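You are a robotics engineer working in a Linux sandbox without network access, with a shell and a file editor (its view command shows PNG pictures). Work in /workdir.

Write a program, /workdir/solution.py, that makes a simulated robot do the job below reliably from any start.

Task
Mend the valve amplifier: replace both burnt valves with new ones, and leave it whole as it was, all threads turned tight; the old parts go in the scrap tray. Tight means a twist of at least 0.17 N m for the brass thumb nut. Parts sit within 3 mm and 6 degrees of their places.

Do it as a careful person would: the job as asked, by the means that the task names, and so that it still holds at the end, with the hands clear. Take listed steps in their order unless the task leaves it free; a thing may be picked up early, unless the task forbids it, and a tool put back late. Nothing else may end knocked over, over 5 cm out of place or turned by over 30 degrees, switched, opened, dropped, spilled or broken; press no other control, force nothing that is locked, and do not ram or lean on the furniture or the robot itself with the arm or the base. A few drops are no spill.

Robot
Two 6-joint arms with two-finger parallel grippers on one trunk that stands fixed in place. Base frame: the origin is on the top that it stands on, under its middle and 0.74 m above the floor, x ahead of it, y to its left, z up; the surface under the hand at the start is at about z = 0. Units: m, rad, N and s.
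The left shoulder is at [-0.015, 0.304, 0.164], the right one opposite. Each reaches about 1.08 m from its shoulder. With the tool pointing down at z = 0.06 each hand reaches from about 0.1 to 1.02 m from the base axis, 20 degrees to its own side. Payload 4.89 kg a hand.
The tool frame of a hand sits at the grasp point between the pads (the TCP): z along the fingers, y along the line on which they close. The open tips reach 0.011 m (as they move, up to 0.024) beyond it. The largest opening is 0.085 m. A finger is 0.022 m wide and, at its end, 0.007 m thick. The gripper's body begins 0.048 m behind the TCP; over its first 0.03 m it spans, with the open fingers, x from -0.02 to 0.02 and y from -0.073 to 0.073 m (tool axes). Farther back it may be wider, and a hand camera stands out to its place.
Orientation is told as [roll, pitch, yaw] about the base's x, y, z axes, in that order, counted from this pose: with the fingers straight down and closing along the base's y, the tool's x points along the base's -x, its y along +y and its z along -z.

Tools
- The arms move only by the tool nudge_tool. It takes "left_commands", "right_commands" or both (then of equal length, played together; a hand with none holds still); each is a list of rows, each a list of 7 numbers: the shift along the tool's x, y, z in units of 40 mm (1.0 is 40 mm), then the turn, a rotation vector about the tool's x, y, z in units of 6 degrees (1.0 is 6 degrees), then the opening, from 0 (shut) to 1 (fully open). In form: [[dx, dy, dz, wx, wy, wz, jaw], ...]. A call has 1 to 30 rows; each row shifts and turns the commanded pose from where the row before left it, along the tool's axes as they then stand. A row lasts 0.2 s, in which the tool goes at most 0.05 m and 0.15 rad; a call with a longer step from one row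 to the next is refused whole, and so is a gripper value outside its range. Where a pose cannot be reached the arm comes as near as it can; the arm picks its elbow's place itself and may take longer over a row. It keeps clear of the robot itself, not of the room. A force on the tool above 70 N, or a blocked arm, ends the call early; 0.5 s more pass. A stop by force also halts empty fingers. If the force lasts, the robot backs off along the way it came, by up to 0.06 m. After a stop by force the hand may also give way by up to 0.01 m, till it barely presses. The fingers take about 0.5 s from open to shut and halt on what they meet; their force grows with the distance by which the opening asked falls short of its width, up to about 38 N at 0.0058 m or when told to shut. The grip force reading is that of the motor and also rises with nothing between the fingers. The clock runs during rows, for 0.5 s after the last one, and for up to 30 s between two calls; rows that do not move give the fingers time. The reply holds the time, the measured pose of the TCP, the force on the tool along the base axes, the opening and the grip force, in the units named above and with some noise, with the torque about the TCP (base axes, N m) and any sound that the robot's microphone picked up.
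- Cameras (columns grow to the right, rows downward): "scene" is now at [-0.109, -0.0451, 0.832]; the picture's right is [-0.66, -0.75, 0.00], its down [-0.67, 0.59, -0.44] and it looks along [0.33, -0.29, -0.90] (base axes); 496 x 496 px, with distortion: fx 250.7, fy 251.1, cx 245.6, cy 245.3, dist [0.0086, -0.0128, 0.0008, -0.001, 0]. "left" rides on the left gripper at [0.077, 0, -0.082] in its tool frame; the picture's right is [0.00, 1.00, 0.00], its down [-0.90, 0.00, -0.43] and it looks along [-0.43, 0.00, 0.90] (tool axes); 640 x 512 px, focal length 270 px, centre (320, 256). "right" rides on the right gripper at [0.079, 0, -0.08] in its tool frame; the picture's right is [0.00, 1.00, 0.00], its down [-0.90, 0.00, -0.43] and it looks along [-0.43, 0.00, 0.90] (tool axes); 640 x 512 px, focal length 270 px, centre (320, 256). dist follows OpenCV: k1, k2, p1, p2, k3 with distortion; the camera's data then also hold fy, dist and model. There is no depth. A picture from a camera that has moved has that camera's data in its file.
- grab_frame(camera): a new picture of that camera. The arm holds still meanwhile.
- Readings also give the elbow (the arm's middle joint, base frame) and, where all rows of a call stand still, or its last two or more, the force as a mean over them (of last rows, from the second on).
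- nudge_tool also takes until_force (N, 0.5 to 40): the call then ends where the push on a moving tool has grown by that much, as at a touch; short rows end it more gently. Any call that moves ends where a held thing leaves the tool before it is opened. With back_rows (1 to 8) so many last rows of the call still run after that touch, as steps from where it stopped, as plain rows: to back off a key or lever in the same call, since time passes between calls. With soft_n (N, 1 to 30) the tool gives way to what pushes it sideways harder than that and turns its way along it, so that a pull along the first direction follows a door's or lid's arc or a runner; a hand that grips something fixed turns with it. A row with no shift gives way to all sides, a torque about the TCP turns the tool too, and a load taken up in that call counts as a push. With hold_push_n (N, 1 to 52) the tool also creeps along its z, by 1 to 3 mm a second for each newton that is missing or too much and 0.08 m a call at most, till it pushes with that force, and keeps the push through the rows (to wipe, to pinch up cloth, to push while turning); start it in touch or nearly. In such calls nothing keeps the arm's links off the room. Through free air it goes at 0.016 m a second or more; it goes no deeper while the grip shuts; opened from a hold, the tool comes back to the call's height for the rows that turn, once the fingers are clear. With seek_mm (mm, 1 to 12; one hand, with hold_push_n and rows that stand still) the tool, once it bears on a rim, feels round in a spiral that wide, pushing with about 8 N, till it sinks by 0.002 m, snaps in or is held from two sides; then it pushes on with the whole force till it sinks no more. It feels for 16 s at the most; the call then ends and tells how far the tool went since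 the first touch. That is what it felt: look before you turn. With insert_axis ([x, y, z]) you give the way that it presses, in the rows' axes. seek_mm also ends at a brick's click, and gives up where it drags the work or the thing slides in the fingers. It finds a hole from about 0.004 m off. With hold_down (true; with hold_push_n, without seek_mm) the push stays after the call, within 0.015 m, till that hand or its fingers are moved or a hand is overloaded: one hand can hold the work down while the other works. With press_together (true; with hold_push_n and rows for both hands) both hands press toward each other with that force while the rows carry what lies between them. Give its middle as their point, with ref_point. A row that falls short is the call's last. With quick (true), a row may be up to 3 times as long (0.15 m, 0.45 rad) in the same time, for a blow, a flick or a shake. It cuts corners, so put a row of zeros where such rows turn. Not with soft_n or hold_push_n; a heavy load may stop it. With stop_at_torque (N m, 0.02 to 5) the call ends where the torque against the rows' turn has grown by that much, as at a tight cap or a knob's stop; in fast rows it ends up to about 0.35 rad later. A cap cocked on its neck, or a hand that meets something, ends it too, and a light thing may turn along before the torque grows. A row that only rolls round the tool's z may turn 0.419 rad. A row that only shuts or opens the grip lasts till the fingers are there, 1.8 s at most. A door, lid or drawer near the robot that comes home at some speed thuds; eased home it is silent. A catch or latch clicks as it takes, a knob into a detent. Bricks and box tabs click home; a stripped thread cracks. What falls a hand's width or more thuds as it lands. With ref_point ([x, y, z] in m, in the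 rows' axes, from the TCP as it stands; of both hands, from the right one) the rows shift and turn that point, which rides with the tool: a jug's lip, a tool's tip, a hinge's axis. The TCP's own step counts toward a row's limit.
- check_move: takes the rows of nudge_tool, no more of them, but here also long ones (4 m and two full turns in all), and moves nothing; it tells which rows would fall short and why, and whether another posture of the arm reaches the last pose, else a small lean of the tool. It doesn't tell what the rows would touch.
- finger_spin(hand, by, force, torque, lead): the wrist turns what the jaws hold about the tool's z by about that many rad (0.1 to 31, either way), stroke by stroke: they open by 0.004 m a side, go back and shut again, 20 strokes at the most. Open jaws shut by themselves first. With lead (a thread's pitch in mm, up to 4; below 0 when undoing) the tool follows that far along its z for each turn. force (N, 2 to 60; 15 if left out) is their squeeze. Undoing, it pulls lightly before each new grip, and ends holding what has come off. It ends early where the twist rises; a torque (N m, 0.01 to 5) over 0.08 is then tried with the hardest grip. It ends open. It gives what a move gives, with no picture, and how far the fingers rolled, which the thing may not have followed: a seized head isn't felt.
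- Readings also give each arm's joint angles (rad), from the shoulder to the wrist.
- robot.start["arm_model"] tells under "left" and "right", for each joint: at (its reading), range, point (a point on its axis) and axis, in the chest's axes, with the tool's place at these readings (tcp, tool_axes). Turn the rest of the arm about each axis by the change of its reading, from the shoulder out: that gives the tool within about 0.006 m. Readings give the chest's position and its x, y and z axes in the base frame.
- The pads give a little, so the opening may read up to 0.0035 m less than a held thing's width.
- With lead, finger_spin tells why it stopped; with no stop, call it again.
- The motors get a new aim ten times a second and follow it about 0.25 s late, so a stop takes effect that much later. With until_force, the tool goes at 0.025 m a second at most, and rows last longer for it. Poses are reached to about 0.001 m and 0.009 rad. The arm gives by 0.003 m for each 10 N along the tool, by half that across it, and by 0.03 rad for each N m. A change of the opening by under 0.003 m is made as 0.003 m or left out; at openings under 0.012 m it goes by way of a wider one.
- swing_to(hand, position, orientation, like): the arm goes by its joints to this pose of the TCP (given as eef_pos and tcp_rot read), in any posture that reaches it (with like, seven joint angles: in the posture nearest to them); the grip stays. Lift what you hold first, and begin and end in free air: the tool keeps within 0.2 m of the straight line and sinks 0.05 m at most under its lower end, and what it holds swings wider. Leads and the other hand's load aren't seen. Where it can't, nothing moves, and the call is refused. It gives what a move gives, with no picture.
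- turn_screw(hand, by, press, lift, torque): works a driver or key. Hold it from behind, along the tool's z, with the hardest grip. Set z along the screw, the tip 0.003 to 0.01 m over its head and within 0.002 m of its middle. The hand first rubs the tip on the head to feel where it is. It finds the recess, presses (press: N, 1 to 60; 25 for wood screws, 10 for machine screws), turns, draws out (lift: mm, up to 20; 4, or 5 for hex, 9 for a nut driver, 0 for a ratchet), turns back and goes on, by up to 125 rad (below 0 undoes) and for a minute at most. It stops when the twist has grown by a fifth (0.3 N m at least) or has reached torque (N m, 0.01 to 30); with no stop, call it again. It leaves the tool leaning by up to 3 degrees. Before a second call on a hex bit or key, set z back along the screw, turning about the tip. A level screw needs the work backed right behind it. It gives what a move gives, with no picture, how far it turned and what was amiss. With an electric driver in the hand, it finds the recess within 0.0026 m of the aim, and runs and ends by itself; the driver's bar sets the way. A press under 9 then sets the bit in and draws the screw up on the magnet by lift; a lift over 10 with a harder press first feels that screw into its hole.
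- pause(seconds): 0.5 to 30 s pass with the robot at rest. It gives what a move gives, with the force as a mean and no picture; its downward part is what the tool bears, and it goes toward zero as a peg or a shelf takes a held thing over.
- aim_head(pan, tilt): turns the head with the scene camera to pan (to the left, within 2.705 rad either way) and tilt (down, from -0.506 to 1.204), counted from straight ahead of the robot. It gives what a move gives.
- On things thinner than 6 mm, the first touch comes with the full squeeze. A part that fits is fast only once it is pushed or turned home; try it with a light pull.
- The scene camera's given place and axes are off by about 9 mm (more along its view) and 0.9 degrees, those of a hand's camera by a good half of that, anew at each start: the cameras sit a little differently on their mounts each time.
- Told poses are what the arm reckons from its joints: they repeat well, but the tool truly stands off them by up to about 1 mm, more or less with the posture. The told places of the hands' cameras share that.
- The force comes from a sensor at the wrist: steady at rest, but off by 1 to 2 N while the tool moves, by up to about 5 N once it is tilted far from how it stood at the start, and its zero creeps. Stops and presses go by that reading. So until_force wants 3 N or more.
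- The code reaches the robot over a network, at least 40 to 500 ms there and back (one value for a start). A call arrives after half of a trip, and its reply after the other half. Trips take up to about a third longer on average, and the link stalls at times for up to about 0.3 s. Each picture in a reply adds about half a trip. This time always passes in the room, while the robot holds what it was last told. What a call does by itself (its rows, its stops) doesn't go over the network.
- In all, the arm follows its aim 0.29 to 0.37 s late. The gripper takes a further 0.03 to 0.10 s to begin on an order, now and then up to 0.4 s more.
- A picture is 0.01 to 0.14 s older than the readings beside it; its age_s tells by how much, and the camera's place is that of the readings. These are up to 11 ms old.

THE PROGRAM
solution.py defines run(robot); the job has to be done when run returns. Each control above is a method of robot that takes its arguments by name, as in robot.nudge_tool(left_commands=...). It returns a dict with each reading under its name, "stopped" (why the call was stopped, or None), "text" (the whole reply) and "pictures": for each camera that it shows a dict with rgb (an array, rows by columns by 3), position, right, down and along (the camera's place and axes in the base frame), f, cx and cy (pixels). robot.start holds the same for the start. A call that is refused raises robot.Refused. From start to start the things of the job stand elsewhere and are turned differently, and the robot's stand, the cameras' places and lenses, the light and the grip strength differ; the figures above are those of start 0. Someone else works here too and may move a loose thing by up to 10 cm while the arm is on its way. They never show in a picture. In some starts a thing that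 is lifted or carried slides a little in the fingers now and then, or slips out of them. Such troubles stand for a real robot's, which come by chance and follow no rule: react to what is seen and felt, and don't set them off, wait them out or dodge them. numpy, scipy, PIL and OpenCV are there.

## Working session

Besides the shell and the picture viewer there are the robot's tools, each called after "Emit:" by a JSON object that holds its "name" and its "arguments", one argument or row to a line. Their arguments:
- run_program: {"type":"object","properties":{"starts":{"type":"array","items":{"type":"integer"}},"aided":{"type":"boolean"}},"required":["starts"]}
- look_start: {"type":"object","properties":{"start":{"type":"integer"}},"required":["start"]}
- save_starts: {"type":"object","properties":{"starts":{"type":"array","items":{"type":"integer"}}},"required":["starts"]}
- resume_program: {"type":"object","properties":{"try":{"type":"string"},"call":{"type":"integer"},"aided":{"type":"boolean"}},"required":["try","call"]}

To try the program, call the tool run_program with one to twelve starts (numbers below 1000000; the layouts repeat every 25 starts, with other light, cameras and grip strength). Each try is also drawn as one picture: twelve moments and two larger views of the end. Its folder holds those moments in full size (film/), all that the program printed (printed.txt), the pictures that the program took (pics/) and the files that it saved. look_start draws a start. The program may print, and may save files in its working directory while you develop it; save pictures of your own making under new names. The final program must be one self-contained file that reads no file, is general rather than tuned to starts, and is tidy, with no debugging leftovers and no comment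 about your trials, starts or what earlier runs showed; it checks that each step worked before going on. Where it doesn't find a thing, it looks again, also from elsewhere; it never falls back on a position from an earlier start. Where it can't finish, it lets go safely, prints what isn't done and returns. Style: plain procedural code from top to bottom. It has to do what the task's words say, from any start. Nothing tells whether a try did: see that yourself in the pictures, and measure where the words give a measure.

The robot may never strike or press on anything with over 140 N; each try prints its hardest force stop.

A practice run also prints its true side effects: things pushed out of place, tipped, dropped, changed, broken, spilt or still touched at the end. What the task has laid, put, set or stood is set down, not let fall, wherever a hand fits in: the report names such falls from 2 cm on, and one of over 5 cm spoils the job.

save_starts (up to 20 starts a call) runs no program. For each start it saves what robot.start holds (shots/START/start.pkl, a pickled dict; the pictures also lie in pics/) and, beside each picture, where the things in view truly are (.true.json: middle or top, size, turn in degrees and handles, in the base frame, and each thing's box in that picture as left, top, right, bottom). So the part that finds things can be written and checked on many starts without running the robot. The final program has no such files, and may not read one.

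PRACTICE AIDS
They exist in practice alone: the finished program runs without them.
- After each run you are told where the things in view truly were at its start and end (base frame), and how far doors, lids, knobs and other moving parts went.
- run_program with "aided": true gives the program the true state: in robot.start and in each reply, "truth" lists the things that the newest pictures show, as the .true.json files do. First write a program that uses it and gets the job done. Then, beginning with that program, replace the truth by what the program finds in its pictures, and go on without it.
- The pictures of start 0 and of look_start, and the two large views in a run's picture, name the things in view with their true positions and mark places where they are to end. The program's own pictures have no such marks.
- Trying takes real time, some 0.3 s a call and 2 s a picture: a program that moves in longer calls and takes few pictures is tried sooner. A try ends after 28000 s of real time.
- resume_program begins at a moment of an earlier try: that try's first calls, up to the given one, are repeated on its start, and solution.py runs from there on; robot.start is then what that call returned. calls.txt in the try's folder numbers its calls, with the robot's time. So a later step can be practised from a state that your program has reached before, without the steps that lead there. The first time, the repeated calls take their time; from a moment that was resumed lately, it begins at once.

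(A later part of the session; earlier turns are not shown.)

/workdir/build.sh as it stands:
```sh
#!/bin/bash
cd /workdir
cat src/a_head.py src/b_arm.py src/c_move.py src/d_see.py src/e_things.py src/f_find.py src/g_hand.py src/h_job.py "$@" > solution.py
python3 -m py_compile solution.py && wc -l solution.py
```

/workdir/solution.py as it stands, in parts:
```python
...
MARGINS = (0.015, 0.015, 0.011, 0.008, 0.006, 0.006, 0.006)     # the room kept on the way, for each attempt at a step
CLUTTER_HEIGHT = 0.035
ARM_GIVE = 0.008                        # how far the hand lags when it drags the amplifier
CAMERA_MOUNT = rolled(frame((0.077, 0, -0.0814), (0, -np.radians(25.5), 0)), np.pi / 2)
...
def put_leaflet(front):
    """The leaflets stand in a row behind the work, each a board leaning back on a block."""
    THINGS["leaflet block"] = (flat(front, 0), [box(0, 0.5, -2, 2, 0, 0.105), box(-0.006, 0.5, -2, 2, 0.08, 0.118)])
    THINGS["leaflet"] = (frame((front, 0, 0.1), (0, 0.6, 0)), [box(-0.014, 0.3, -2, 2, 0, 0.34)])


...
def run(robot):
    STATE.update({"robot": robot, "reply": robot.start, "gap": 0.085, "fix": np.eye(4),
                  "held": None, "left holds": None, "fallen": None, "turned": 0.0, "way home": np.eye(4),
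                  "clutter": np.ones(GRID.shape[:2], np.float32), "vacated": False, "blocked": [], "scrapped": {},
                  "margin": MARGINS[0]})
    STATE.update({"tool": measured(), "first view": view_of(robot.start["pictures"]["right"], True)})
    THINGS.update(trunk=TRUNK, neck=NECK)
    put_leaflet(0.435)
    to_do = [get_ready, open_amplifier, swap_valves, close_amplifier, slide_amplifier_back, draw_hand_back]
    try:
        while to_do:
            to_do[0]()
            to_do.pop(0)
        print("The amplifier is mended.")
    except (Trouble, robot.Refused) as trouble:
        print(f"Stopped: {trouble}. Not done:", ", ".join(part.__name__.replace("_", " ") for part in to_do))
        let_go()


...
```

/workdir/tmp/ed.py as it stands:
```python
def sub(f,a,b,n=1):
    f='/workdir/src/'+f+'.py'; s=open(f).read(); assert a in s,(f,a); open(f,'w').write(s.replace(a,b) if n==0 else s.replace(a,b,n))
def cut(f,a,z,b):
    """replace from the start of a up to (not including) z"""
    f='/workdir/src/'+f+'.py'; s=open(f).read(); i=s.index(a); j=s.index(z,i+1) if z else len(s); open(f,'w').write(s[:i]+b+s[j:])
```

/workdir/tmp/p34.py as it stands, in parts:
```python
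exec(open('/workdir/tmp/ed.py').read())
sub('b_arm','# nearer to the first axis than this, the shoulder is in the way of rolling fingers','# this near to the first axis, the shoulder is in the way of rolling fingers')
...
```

View /workdir/runs/058_start94/film.png

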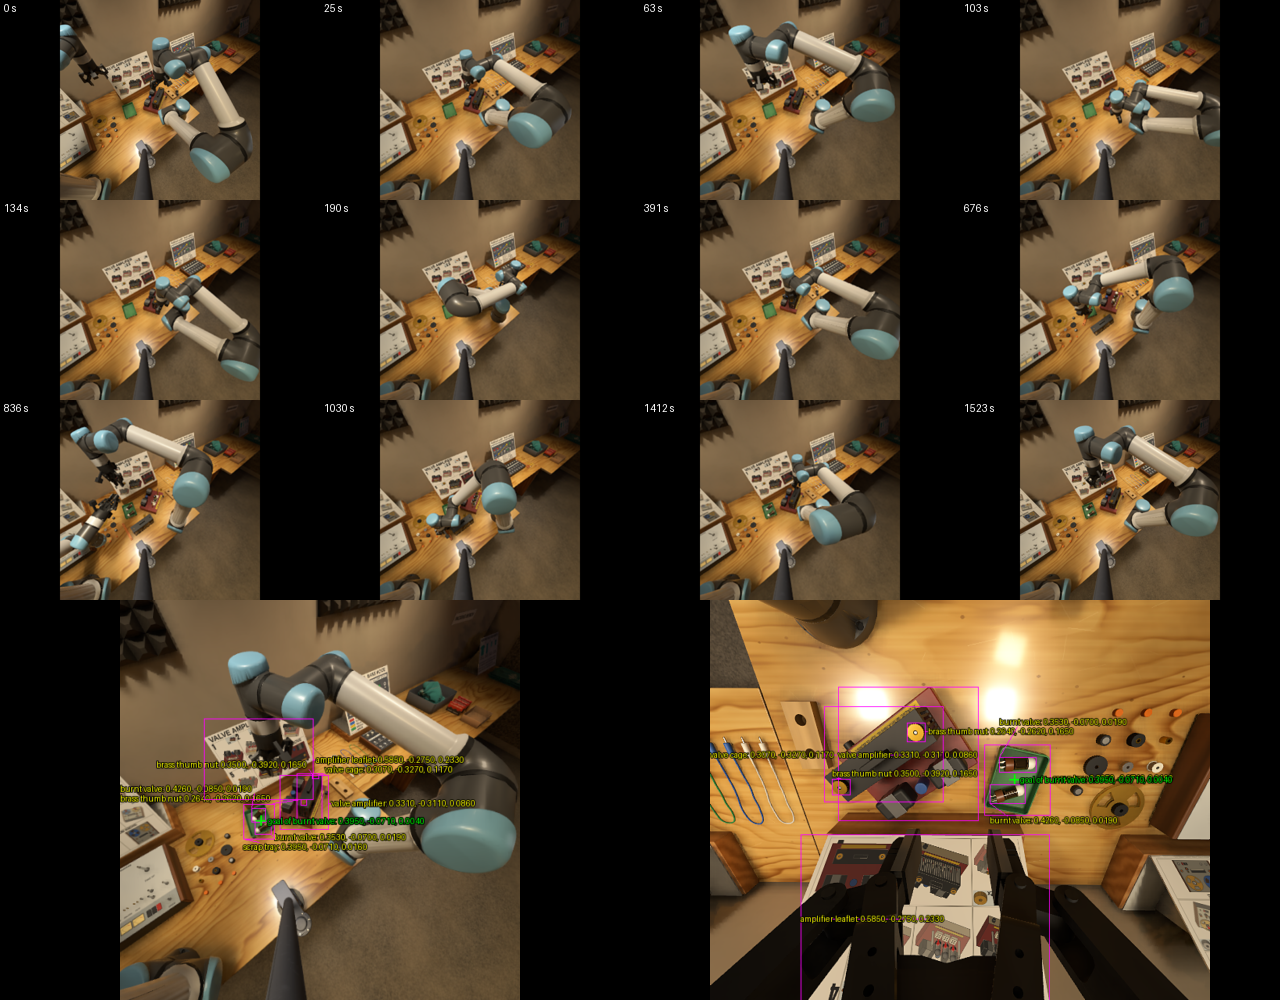

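```bash
cd /workdir && python3 - <<'EOF'
exec(open('/workdir/tmp/ed.py').read())
sub('h_job','put_leaflet(0.435)','put_leaflet(FAR_LIMIT)')
sub('b_arm','CLUTTER_HEIGHT = 0.035\n','CLUTTER_HEIGHT = 0.035                  # how high odds and ends on the bench are taken to be\nFAR_LIMIT = 0.435                       # how far ahead the bench is taken to be free, till the leaflets are seen\n')
EOF
./build.sh && cp solution.py final_059.py && grep -n -i -E 'dev|debug|truth|open\(|pickle|trial|earlier' solution.py; grep -n '#' solution.py | cut -c1-150 | head -60
```

```text
2229 solution.py
15:STATE = {}          # the robot, its last reply, the commanded pose, the camera's correction
16:THINGS = {}         # name -> (frame, boxes): what the arm has to keep clear of
17:MOUNTED = {}        # name -> frame on the amplifier, for the parts that sit on it
24:# ---------------------------------------------------------------- frames
90:DOWN = frame(turn=(0, np.pi, 0))        # fingers straight down, closing along y
98:# ---------------------------------------------------------------- the arm's geometry
102:FOOT = np.array([0.06, -0.42])          # the right arm's first axis
103:SHOULDER_SWEEP = 0.224                  # how far its shoulder swings out, at the height of the cage
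104:OWN_MARGIN = 0.01                       # how far the robot keeps its fingers from its arm
105:SPIN_RADIUS = 0.195                     # this near to the first axis, the shoulder is in the way of rolling fingers
106:HOVER = 0.065                           # how far from a thing the hand stops to look at it
107:MARGINS = (0.015, 0.015, 0.011, 0.008, 0.006, 0.006, 0.006)     # the room kept on the way, for each attempt at a step
108:CLUTTER_HEIGHT = 0.035                  # how high odds and ends on the bench are taken to be
109:FAR_LIMIT = 0.435                       # how far ahead the bench is taken to be free, till the leaflets are seen
110:ARM_GIVE = 0.008                        # how far the hand lags when it drags the amplifier
319:# ---------------------------------------------------------------- moving
477:# ---------------------------------------------------------------- seeing
774:# ---------------------------------------------------------------- the things of the job
775:#
776:# A kind of thing has boxes that contain it, a colour pattern to find it by (with the step and the
777:# least likeness of that search), its edges for an eye, and the width and height at which the jaws
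778:# take it. "freedom" is how far it may be from where it is expected, along and about its own axes;
779:# "play" is the same for it in the fingers, in the tool's axes. Its frame lies under its middle, with
780:# x along its length; a valve's frame lies at the tips of its pins, with z along the valve.
790:LEVELS = (0, TRAY_FLOOR, 0.022, DECK, 0.095, 0.105, 0.142, 0.159)       # the tops that a part can lie on
791:FLATS = np.radians(15)      # a valve's glass has twelve flats, turned by this against the square of its pins
829:TIPPED_CAGE = {             # the cage lying on its side, with its handle toward y
945:THREAD_TURNS = 6.3          # turns of a nut, 1 mm each, from where its thread takes to its seat
946:MEETING = flat(0.33, -0.03, 0.36, -1.0) @ frame(turn=(0, np.pi / 2, 0))     # the left hand, holding a valve upright
947:STANDS = ((0.3, -0.3), (0.38, -0.32), (0.25, -0.24), (0.38, -0.24))         # the right hand, while the left arm swings
1025:# ---------------------------------------------------------------- finding the things
1343:# ---------------------------------------------------------------- handling
1538:        grip = {"held": grip["held"] @ END_FOR_END, "handy": False}      # too wide for the glass: this is the base
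1679:# ---------------------------------------------------------------- the steps of the job
```

Emit:
{"name": "run_program", "arguments": {
  "starts": [200,201,202,203,204,205,206,207,208,209,210,211]
}}

```text
start 200: the program ran to its end; ended at 1709 s after 473 calls; force stops 0; side effects: none; picture: runs/059_start200/film.png
truly, at the start (base frame, m): valve amplifier middle [0.262, -0.31, 0.086], turned -73.0 degrees; valve cage middle [0.235, -0.319, 0.117], turned -73.0 degrees; valve middle [0.228, -0.527, 0.015], turned -108.0 degrees; valve middle [0.287, -0.648, 0.015], turned 41.0 degrees; brass thumb nut middle [0.212, -0.244, 0.165], turned -73.0 degrees; brass thumb nut middle [0.258, -0.393, 0.165], turned -73.0 degrees; burnt valve middle [0.248, -0.361, 0.099], turned -73.0 degrees; scrap tray top [0.182, -0.069, 0.004], turned -84.0 degrees; amplifier leaflet middle [0.535, -0.325, 0.233], turned -90.0 degrees; tape machine knob middle [0.371, 0.035, 0.009], turned -90.0 degrees; valve holder middle [0.25, -0.581, 0.011], turned -72.0 degrees
truly, at the end (base frame, m): valve amplifier middle [0.257, -0.31, 0.086], turned -72.0 degrees; valve cage middle [0.23, -0.319, 0.117], turned -72.0 degrees; valve middle [0.244, -0.36, 0.099], turned 108.0 degrees; brass thumb nut middle [0.207, -0.244, 0.165], turned -61.0 degrees; brass thumb nut middle [0.254, -0.393, 0.165], turned -91.0 degrees; burnt valve middle [0.222, -0.074, 0.019], turned -22.0 degrees; burnt valve middle [0.145, -0.077, 0.019], turned -40.0 degrees; scrap tray top [0.182, -0.07, 0.004], turned -85.0 degrees; amplifier leaflet middle [0.535, -0.325, 0.233], turned -90.0 degrees; scrap tray middle [0.182, -0.07, 0.016], turned -85.0 degrees
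The amplifier is mended.

start 201: the program ran to its end; ended at 1411 s after 415 calls; force stops 0; side effects: none; picture: runs/059_start201/film.png
truly, at the start (base frame, m): valve amplifier middle [0.223, -0.65, 0.086], turned -85.0 degrees; valve cage middle [0.195, -0.652, 0.117], turned -85.0 degrees; valve middle [0.303, -0.885, 0.015], turned 90.0 degrees; valve middle [0.406, -0.836, 0.015], turned -50.0 degrees; brass thumb nut middle [0.189, -0.574, 0.165], turned -85.0 degrees; brass thumb nut middle [0.201, -0.73, 0.165], turned -85.0 degrees; scrap tray top [0.225, -0.337, 0.004], turned -58.0 degrees; guide roller middle [0.361, -0.05, 0.009], turned -90.0 degrees; reel nut middle [0.361, -0.115, 0.007], turned -90.0 degrees; capstan sleeve middle [0.301, -0.05, 0.009], turned -90.0 degrees; pinch roller middle [0.301, -0.115, 0.009], turned -90.0 degrees; empty gold reel middle [0.468, -0.102, 0.013], turned -90.0 degrees; reel platter middle [0.361, -0.185, 0.006], turned -90.0 degrees; tape machine leaflet middle [0.648, 0.16, 0.218], turned -90.0 degrees; tape machine knob middle [0.301, -0.185, 0.009], turned -90.0 degrees; roller cap middle [0.246, -0.05, 0.006], turned -90.0 degrees
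truly, at the end (base frame, m): valve amplifier middle [0.222, -0.649, 0.086], turned -86.0 degrees; valve cage middle [0.194, -0.651, 0.117], turned -86.0 degrees; valve middle [0.19, -0.607, 0.099], turned 94.0 degrees; brass thumb nut middle [0.188, -0.573, 0.165], turned -163.0 degrees; brass thumb nut middle [0.2, -0.729, 0.165], turned -23.0 degrees; burnt valve middle [0.254, -0.318, 0.019], turned 47.0 degrees; burnt valve middle [0.202, -0.359, 0.019], turned -168.0 degrees; scrap tray top [0.224, -0.336, 0.004], turned -58.0 degrees; scrap tray middle [0.224, -0.336, 0.016], turned -58.0 degrees; tape machine knob middle [0.301, -0.185, 0.009], turned -90.0 degrees; reel platter middle [0.361, -0.185, 0.006], turned -90.0 degrees; tape machine knob middle [0.421, -0.215, 0.009], turned -90.0 degrees; roller cap middle [0.246, -0.17, 0.006], turned -90.0 degrees; pinch roller middle [0.301, -0.115, 0.009], turned -90.0 degrees; reel nut middle [0.361, -0.115, 0.007], turned -90.0 degrees; roller cap middle [0.246, -0.11, 0.006], turned -90.0 degrees
The amplifier is mended.

start 202: the program ran to its end; ended at 1535 s after 414 calls; force stops 0; side effects: none; picture: runs/059_start202/film.png
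truly, at the start (base frame, m): valve amplifier middle [0.228, -0.656, 0.086], turned -52.0 degrees; valve cage middle [0.206, -0.673, 0.117], turned -52.0 degrees; valve middle [0.185, -0.892, 0.015], turned 159.0 degrees; valve middle [0.206, -0.673, 0.099], turned -52.0 degrees; valve middle [0.396, -0.874, 0.015], turned 90.0 degrees; brass thumb nut middle [0.158, -0.612, 0.165], turned -52.0 degrees; brass thumb nut middle [0.255, -0.734, 0.165], turned -52.0 degrees; burnt valve middle [0.179, -0.639, 0.099], turned -52.0 degrees; burnt valve middle [0.234, -0.708, 0.099], turned -52.0 degrees; scrap tray top [0.308, -0.366, 0.004], turned -97.0 degrees; tape machine leaflet middle [0.598, 0.11, 0.218], turned -90.0 degrees; empty gold reel middle [0.418, -0.152, 0.013], turned -90.0 degrees; valve holder middle [0.283, -0.893, 0.011], turned -89.0 degrees; white mini plug middle [0.271, -0.995, 0.006], turned 90.0 degrees; white mini plug middle [0.271, -1.035, 0.006], turned 90.0 degrees; blue mini plug middle [0.271, -1.075, 0.006], turned 90.0 degrees
truly, at the end (base frame, m): valve amplifier middle [0.228, -0.656, 0.086], turned -52.0 degrees; valve cage middle [0.206, -0.673, 0.117], turned -52.0 degrees; valve middle [0.179, -0.638, 0.099], turned 128.0 degrees; valve middle [0.206, -0.673, 0.099], turned -52.0 degrees; valve middle [0.233, -0.708, 0.099], turned -142.0 degrees; brass thumb nut middle [0.158, -0.612, 0.165], turned -41.0 degrees; burnt valve middle [0.344, -0.369, 0.019], turned 2.0 degrees; burnt valve middle [0.307, -0.363, 0.019], turned 18.0 degrees; scrap tray top [0.308, -0.366, 0.004], turned -97.0 degrees; scrap tray middle [0.308, -0.366, 0.016], turned -97.0 degrees; tape machine knob middle [0.371, -0.265, 0.009], turned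 -90.0 degrees; reel platter middle [0.311, -0.235, 0.006], turned -90.0 degrees; tape machine knob middle [0.251, -0.235, 0.009], turned -90.0 degrees; reel nut middle [0.311, -0.165, 0.007], turned -90.0 degrees; roller cap middle [0.196, -0.22, 0.006], turned -90.0 degrees; pinch roller middle [0.251, -0.165, 0.009], turned -90.0 degrees
The amplifier is mended.

start 203: the program ran to its end; ended at 1505 s after 471 calls; force stops 0; side effects: none; picture: runs/059_start203/film.png
truly, at the start (base frame, m): valve amplifier middle [0.218, -0.141, 0.086], turned -86.0 degrees; valve cage middle [0.19, -0.142, 0.117], turned -86.0 degrees; valve middle [0.347, -0.324, 0.015], turned 63.0 degrees; valve middle [0.168, -0.303, 0.015], turned -143.0 degrees; brass thumb nut middle [0.185, -0.065, 0.165], turned -86.0 degrees; brass thumb nut middle [0.195, -0.22, 0.165], turned -86.0 degrees; scrap tray top [0.292, 0.073, 0.004], turned -78.0 degrees; amplifier leaflet middle [0.585, -0.175, 0.233], turned -90.0 degrees; valve holder middle [0.296, -0.43, 0.011], turned -90.0 degrees
truly, at the end (base frame, m): valve amplifier middle [0.217, -0.141, 0.086], turned -86.0 degrees; valve cage middle [0.188, -0.144, 0.117], turned -86.0 degrees; valve middle [0.186, -0.099, 0.099], turned -86.0 degrees; brass thumb nut middle [0.183, -0.065, 0.165], turned -143.0 degrees; brass thumb nut middle [0.194, -0.221, 0.165], turned 133.0 degrees; burnt valve middle [0.337, 0.093, 0.019], turned 29.0 degrees; burnt valve middle [0.276, 0.067, 0.019], turned -21.0 degrees; scrap tray top [0.292, 0.073, 0.004], turned -78.0 degrees; amplifier leaflet middle [0.585, -0.175, 0.233], turned -90.0 degrees
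plug_in: the jaws did not close on the spare 1
refit: the bar has slipped out of the fingers
The amplifier is mended.

start 204: the program ran to its end; ended at 1057 s after 382 calls; force stops 0; side effects: none; picture: runs/059_start204/film.png
truly, at the start (base frame, m): valve amplifier middle [0.235, -0.183, 0.086], turned -87.0 degrees; valve cage middle [0.208, -0.184, 0.117], turned -87.0 degrees; valve middle [0.42, -0.34, 0.015], turned -109.0 degrees; valve middle [0.418, -0.277, 0.015], turned -127.0 degrees; brass thumb nut middle [0.204, -0.106, 0.165], turned -87.0 degrees; brass thumb nut middle [0.211, -0.262, 0.165], turned -87.0 degrees; scrap tray top [0.176, 0.046, 0.004], turned -95.0 degrees; amplifier leaflet middle [0.585, -0.175, 0.233], turned -90.0 degrees
truly, at the end (base frame, m): valve amplifier middle [0.204, -0.172, 0.086], turned -86.0 degrees; valve retainer bar middle [0.177, -0.174, 0.148], turned -86.0 degrees; valve cage middle [0.403, -0.032, 0.027], turned 79.0 degrees; valve middle [0.179, -0.218, 0.099], turned -86.0 degrees; valve middle [0.176, -0.174, 0.099], turned -86.0 degrees; valve middle [0.173, -0.13, 0.099], turned -86.0 degrees; brass thumb nut middle [0.3, -0.004, 0.007], turned -179.0 degrees; brass thumb nut middle [0.3, 0.067, 0.007], turned 61.0 degrees; burnt valve middle [0.223, 0.04, 0.019], turned -18.0 degrees; burnt valve middle [0.164, 0.036, 0.019], turned -29.0 degrees; scrap tray top [0.176, 0.046, 0.004], turned -95.0 degrees; scrap tray middle [0.176, 0.046, 0.016], turned -95.0 degrees; amplifier leaflet middle [0.585, -0.175, 0.233], turned -90.0 degrees; tape machine knob middle [0.301, 0.215, 0.009], turned -90.0 degrees; valve holder middle [0.296, -0.43, 0.011], turned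 -90.0 degrees; tape machine knob middle [0.421, 0.185, 0.009], turned -90.0 degrees
refit: a move through the air fell short (stopped in row 6 (right hand): the held thing left the tool; the commanded pose is now the measured one)
refit: the hand cannot get at the tipped cage
refit: the hand cannot get at the tipped cage
refit: the hand cannot get at the tipped cage
refit: the hand cannot get at the tipped cage
refit: the hand cannot get at the tipped cage
refit: the hand cannot get at the tipped cage
Stopped: refit failed again and again. Not done: close amplifier, slide amplifier back, draw hand back

start 205: the program ran to its end; ended at 1505 s after 397 calls; force stops 0; side effects: none; picture: runs/059_start205/film.png
truly, at the start (base frame, m): valve amplifier middle [0.256, -0.613, 0.086], turned -48.0 degrees; valve cage middle [0.236, -0.631, 0.117], turned -48.0 degrees; valve middle [0.405, -0.847, 0.015], turned 169.0 degrees; valve middle [0.236, -0.631, 0.099], turned -48.0 degrees; valve middle [0.278, -0.916, 0.015], turned -116.0 degrees; brass thumb nut middle [0.184, -0.573, 0.165], turned -48.0 degrees; brass thumb nut middle [0.287, -0.69, 0.165], turned -48.0 degrees; burnt valve middle [0.206, -0.598, 0.099], turned -48.0 degrees; burnt valve middle [0.265, -0.664, 0.099], turned -48.0 degrees; scrap tray top [0.281, -0.325, 0.004], turned -83.0 degrees; tape machine leaflet middle [0.648, 0.16, 0.218], turned -90.0 degrees; empty gold reel middle [0.468, -0.102, 0.013], turned -90.0 degrees; guide roller middle [0.361, -0.05, 0.009], turned -90.0 degrees; reel nut middle [0.361, -0.115, 0.007], turned -90.0 degrees; tape machine middle [0.381, 0.16, 0.063], turned -90.0 degrees; tape machine knob middle [0.421, -0.215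, 0.009], turned -90.0 degrees
truly, at the end (base frame, m): valve amplifier middle [0.256, -0.612, 0.086], turned -49.0 degrees; valve cage middle [0.235, -0.63, 0.117], turned -48.0 degrees; valve middle [0.265, -0.664, 0.099], turned 131.0 degrees; valve middle [0.235, -0.631, 0.099], turned -49.0 degrees; valve middle [0.206, -0.598, 0.099], turned 131.0 degrees; brass thumb nut middle [0.184, -0.573, 0.165], turned -100.0 degrees; brass thumb nut middle [0.287, -0.689, 0.165], turned 126.0 degrees; burnt valve middle [0.239, -0.324, 0.019], turned -165.0 degrees; burnt valve middle [0.281, -0.317, 0.019], turned 31.0 degrees; scrap tray top [0.282, -0.326, 0.004], turned -83.0 degrees; scrap tray middle [0.282, -0.326, 0.016], turned -83.0 degrees; tape machine knob middle [0.301, -0.185, 0.009], turned -90.0 degrees; reel platter middle [0.361, -0.185, 0.006], turned -90.0 degrees; tape machine knob middle [0.421, -0.215, 0.009], turned -90.0 degrees; roller cap middle [0.246, -0.17, 0.006], turned -90.0 degrees; pinch roller middle [0.301, -0.115, 0.009], turned -90.0 degrees
The amplifier is mended.

start 206: the program ran to its end; ended at 1424 s after 445 calls; force stops 0; side effects: none; picture: runs/059_start206/film.png
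truly, at the start (base frame, m): valve amplifier middle [0.216, -0.193, 0.086], turned -97.0 degrees; valve cage middle [0.189, -0.19, 0.117], turned -97.0 degrees; valve middle [0.402, -0.283, 0.015], turned -178.0 degrees; valve middle [0.189, -0.19, 0.099], turned -97.0 degrees; valve middle [0.28, -0.393, 0.015], turned 59.0 degrees; brass thumb nut middle [0.198, -0.112, 0.165], turned -97.0 degrees; brass thumb nut middle [0.179, -0.267, 0.165], turned -97.0 degrees; burnt valve middle [0.194, -0.146, 0.099], turned -97.0 degrees; scrap tray top [0.275, 0.039, 0.004], turned -76.0 degrees; amplifier leaflet middle [0.585, -0.225, 0.233], turned -90.0 degrees; tape machine knob middle [0.421, 0.135, 0.009], turned -90.0 degrees
truly, at the end (base frame, m): valve amplifier middle [0.216, -0.193, 0.086], turned -97.0 degrees; valve cage middle [0.188, -0.191, 0.117], turned -97.0 degrees; valve middle [0.193, -0.146, 0.099], turned -97.0 degrees; valve middle [0.188, -0.19, 0.099], turned -97.0 degrees; valve middle [0.183, -0.234, 0.099], turned -97.0 degrees; brass thumb nut middle [0.197, -0.113, 0.165], turned -175.0 degrees; brass thumb nut middle [0.179, -0.267, 0.165], turned 72.0 degrees; burnt valve middle [0.309, 0.058, 0.019], turned -143.0 degrees; burnt valve middle [0.256, 0.023, 0.019], turned -15.0 degrees; scrap tray top [0.275, 0.04, 0.004], turned -75.0 degrees; amplifier leaflet middle [0.585, -0.225, 0.233], turned -90.0 degrees; scrap tray middle [0.275, 0.04, 0.016], turned -75.0 degrees
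The amplifier is mended.

start 207: the program ran to its end; ended at 1530 s after 434 calls; force stops 0; side effects: none; picture: runs/059_start207/film.png
truly, at the start (base frame, m): valve amplifier middle [0.232, -0.177, 0.086], turned -78.0 degrees; valve cage middle [0.205, -0.183, 0.117], turned -78.0 degrees; valve middle [0.363, -0.352, 0.015], turned 82.0 degrees; valve middle [0.188, -0.408, 0.015], turned 1.0 degrees; brass thumb nut middle [0.189, -0.107, 0.165], turned -78.0 degrees; brass thumb nut middle [0.221, -0.259, 0.165], turned -78.0 degrees; scrap tray top [0.238, 0.095, 0.004], turned -85.0 degrees; amplifier leaflet middle [0.585, -0.175, 0.233], turned -90.0 degrees; valve holder middle [0.276, -0.446, 0.011], turned -85.0 degrees; white mini plug middle [0.321, -0.545, 0.006], turned 90.0 degrees; white mini plug middle [0.321, -0.585, 0.006], turned 90.0 degrees; white synth lead middle [0.439, -0.565, 0.002]
truly, at the end (base frame, m): valve amplifier middle [0.232, -0.177, 0.086], turned -78.0 degrees; valve cage middle [0.204, -0.184, 0.117], turned -78.0 degrees; valve middle [0.195, -0.14, 0.099], turned -78.0 degrees; brass thumb nut middle [0.188, -0.107, 0.165], turned 113.0 degrees; brass thumb nut middle [0.221, -0.26, 0.165], turned -106.0 degrees; burnt valve middle [0.279, 0.094, 0.019], turned -4.0 degrees; burnt valve middle [0.212, 0.081, 0.019], turned -41.0 degrees; scrap tray top [0.238, 0.094, 0.004], turned -85.0 degrees; amplifier leaflet middle [0.585, -0.175, 0.233], turned -90.0 degrees
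The amplifier is mended.

start 208: the program ran to its end; ended at 1671 s after 479 calls; force stops 0; side effects: none; picture: runs/059_start208/film.png
truly, at the start (base frame, m): valve amplifier middle [0.213, -0.218, 0.086], turned -65.0 degrees; valve cage middle [0.188, -0.229, 0.117], turned -65.0 degrees; valve middle [0.249, -0.484, 0.015], turned 83.0 degrees; valve middle [0.422, -0.176, 0.015], turned 83.0 degrees; brass thumb nut middle [0.155, -0.158, 0.165], turned -65.0 degrees; brass thumb nut middle [0.221, -0.3, 0.165], turned -65.0 degrees; scrap tray top [0.369, 0.06, 0.004], turned -77.0 degrees; amplifier leaflet middle [0.585, -0.175, 0.233], turned -90.0 degrees; scrap tray middle [0.369, 0.06, 0.016], turned -77.0 degrees; tape machine knob middle [0.421, 0.185, 0.009], turned -90.0 degrees
truly, at the end (base frame, m): valve amplifier middle [0.201, -0.223, 0.086], turned -63.0 degrees; valve cage middle [0.177, -0.236, 0.117], turned -63.0 degrees; valve middle [0.156, -0.196, 0.099], turned 117.0 degrees; brass thumb nut middle [0.141, -0.166, 0.165], turned -58.0 degrees; brass thumb nut middle [0.211, -0.306, 0.165], turned -113.0 degrees; burnt valve middle [0.332, 0.042, 0.019], turned 27.0 degrees; burnt valve middle [0.38, 0.064, 0.019], turned 11.0 degrees; scrap tray top [0.369, 0.06, 0.004], turned -77.0 degrees; amplifier leaflet middle [0.585, -0.175, 0.233], turned -90.0 degrees; scrap tray middle [0.369, 0.06, 0.016], turned -77.0 degrees
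The amplifier is mended.

start 209: the program ran to its end; ended at 1523 s after 460 calls; force stops 0; side effects: none; picture: runs/059_start209/film.png
truly, at the start (base frame, m): valve amplifier middle [0.222, -0.21, 0.086], turned -105.0 degrees; valve cage middle [0.195, -0.203, 0.117], turned -105.0 degrees; valve middle [0.42, -0.343, 0.015], turned 77.0 degrees; valve middle [0.195, -0.203, 0.099], turned -105.0 degrees; valve middle [0.423, -0.285, 0.015], turned 58.0 degrees; brass thumb nut middle [0.216, -0.127, 0.165], turned -105.0 degrees; brass thumb nut middle [0.174, -0.278, 0.165], turned -105.0 degrees; burnt valve middle [0.207, -0.16, 0.099], turned -105.0 degrees; scrap tray top [0.393, 0.058, 0.004], turned -115.0 degrees; amplifier leaflet middle [0.585, -0.175, 0.233], turned -90.0 degrees; valve holder middle [0.296, -0.43, 0.011], turned -90.0 degrees; scrap tray middle [0.393, 0.058, 0.016], turned -115.0 degrees; white mini plug middle [0.321, -0.545, 0.006], turned 90.0 degrees
truly, at the end (base frame, m): valve amplifier middle [0.222, -0.211, 0.086], turned -106.0 degrees; valve cage middle [0.196, -0.203, 0.117], turned -106.0 degrees; valve middle [0.183, -0.246, 0.099], turned -106.0 degrees; valve middle [0.195, -0.204, 0.099], turned -106.0 degrees; valve middle [0.207, -0.161, 0.099], turned -106.0 degrees; brass thumb nut middle [0.217, -0.129, 0.165], turned -124.0 degrees; brass thumb nut middle [0.173, -0.279, 0.165], turned 173.0 degrees; burnt valve middle [0.359, 0.079, 0.019], turned 0.0 degrees; burnt valve middle [0.423, 0.034, 0.019], turned 10.0 degrees; scrap tray top [0.393, 0.058, 0.004], turned -114.0 degrees; amplifier leaflet middle [0.585, -0.175, 0.233], turned -90.0 degrees; scrap tray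 middle [0.393, 0.058, 0.016], turned -114.0 degrees
The amplifier is mended.

start 210: the program ran to its end; ended at 1479 s after 411 calls; force stops 0; side effects: none; picture: runs/059_start210/film.png
truly, at the start (base frame, m): valve amplifier middle [0.235, -0.207, 0.086], turned -97.0 degrees; valve cage middle [0.208, -0.204, 0.117], turned -97.0 degrees; valve middle [0.342, -0.397, 0.015], turned 168.0 degrees; valve middle [0.426, -0.303, 0.015], turned 30.0 degrees; brass thumb nut middle [0.217, -0.127, 0.165], turned -97.0 degrees; brass thumb nut middle [0.198, -0.281, 0.165], turned -97.0 degrees; scrap tray top [0.388, 0.057, 0.004], turned -54.0 degrees; amplifier leaflet middle [0.585, -0.175, 0.233], turned -90.0 degrees; scrap tray middle [0.388, 0.057, 0.016], turned -54.0 degrees
truly, at the end (base frame, m): valve amplifier middle [0.235, -0.208, 0.086], turned -97.0 degrees; valve cage middle [0.207, -0.204, 0.117], turned -97.0 degrees; valve middle [0.202, -0.248, 0.099], turned -97.0 degrees; valve middle [0.212, -0.161, 0.099], turned -97.0 degrees; brass thumb nut middle [0.216, -0.127, 0.165], turned -116.0 degrees; brass thumb nut middle [0.198, -0.282, 0.165], turned -132.0 degrees; burnt valve middle [0.344, 0.031, 0.019], turned -138.0 degrees; burnt valve middle [0.415, 0.066, 0.019], turned 5.0 degrees; scrap tray top [0.387, 0.057, 0.004], turned -54.0 degrees; amplifier leaflet middle [0.585, -0.175, 0.233], turned -90.0 degrees; scrap tray middle [0.387, 0.057, 0.016], turned -54.0 degrees
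The amplifier is mended.

start 211: the program ran to its end; ended at 1621 s after 485 calls; force stops 0; side effects: none; picture: runs/059_start211/film.png
truly, at the start (base frame, m): valve amplifier middle [0.305, -0.354, 0.086], turned -42.0 degrees; valve cage middle [0.286, -0.375, 0.117], turned -42.0 degrees; valve middle [0.27, -0.536, 0.015], turned 92.0 degrees; valve middle [0.178, -0.678, 0.015], turned 155.0 degrees; brass thumb nut middle [0.228, -0.323, 0.165], turned -42.0 degrees; brass thumb nut middle [0.344, -0.427, 0.165], turned -42.0 degrees; scrap tray top [0.28, -0.117, 0.004], turned -103.0 degrees; amplifier leaflet middle [0.585, -0.375, 0.233], turned -90.0 degrees; empty gold reel middle [0.468, 0.098, 0.013], turned -90.0 degrees; tape machine knob middle [0.421, -0.015, 0.009], turned -90.0 degrees; reel platter middle [0.361, 0.015, 0.006], turned -90.0 degrees; tape machine leaflet middle [0.648, 0.36, 0.218], turned -90.0 degrees; scrap tray middle [0.28, -0.117, 0.016], turned -103.0 degrees; reel nut middle [0.361, 0.085, 0.007], turned -90.0 degrees; valve holder middle [0.296, -0.63, 0.011], turned -90.0 degrees; guide roller middle [0.361, 0.15, 0.009], turned -90.0 degrees
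truly, at the end (base frame, m): valve amplifier middle [0.303, -0.352, 0.086], turned -43.0 degrees; valve cage middle [0.284, -0.373, 0.117], turned -43.0 degrees; brass thumb nut middle [0.226, -0.319, 0.165], turned 25.0 degrees; brass thumb nut middle [0.341, -0.425, 0.165], turned -68.0 degrees; burnt valve middle [0.23, -0.117, 0.019], turned 3.0 degrees; burnt valve middle [0.304, -0.131, 0.019], turned -19.0 degrees; scrap tray top [0.28, -0.118, 0.004], turned -103.0 degrees; amplifier leaflet middle [0.585, -0.375, 0.233], turned -90.0 degrees; scrap tray middle [0.28, -0.118, 0.016], turned -103.0 degrees
The amplifier is mended.
```

```bash
cd /workdir && cmp solution.py final_059.py && echo same && ls runs/059_start204 && ls runs/059_start204/pics | tail -8 && sed -n 345,385p runs/059_start204/calls.txt | tr '\n' ';'
```

```text
same
calls.txt
film
film.png
pics
printed.txt
solution.py
395_right.json
395_right.png
403_right.json
403_right.png
407_right.json
407_right.png
415_right.json
415_right.png
345 973.4 s check_move;346 975.1 s nudge_tool;347 976.3 s nudge_tool;348 976.4 s grab_frame;349 977.3 s check_move;350 980.4 s nudge_tool;351 981.6 s nudge_tool;352 981.7 s grab_frame;353 982.5 s check_move;354 988.0 s nudge_tool;355 989.2 s nudge_tool;356 989.4 s grab_frame;357 1008.3 s check_move;358 1012.7 s nudge_tool;359 1013.9 s nudge_tool;360 1014.1 s grab_frame;361 1015.4 s nudge_tool;362 1018.8 s nudge_tool;363 1020.6 s nudge_tool;364 1023.3 s nudge_tool;365 1025.4 s nudge_tool;366 1027.3 s nudge_tool;367 1028.5 s nudge_tool;368 1028.7 s grab_frame;369 1029.4 s check_move;370 1035.8 s nudge_tool;371 1037.0 s nudge_tool;372 1037.1 s grab_frame;373 1038.7 s nudge_tool;374 1041.9 s nudge_tool;375 1043.7 s nudge_tool;376 1045.6 s nudge_tool;377 1047.7 s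 nudge_tool;378 1049.6 s nudge_tool;379 1050.8 s nudge_tool;380 1051.0 s grab_frame;381 1053.3 s nudge_tool;382 1056.9 s nudge_tool;
```

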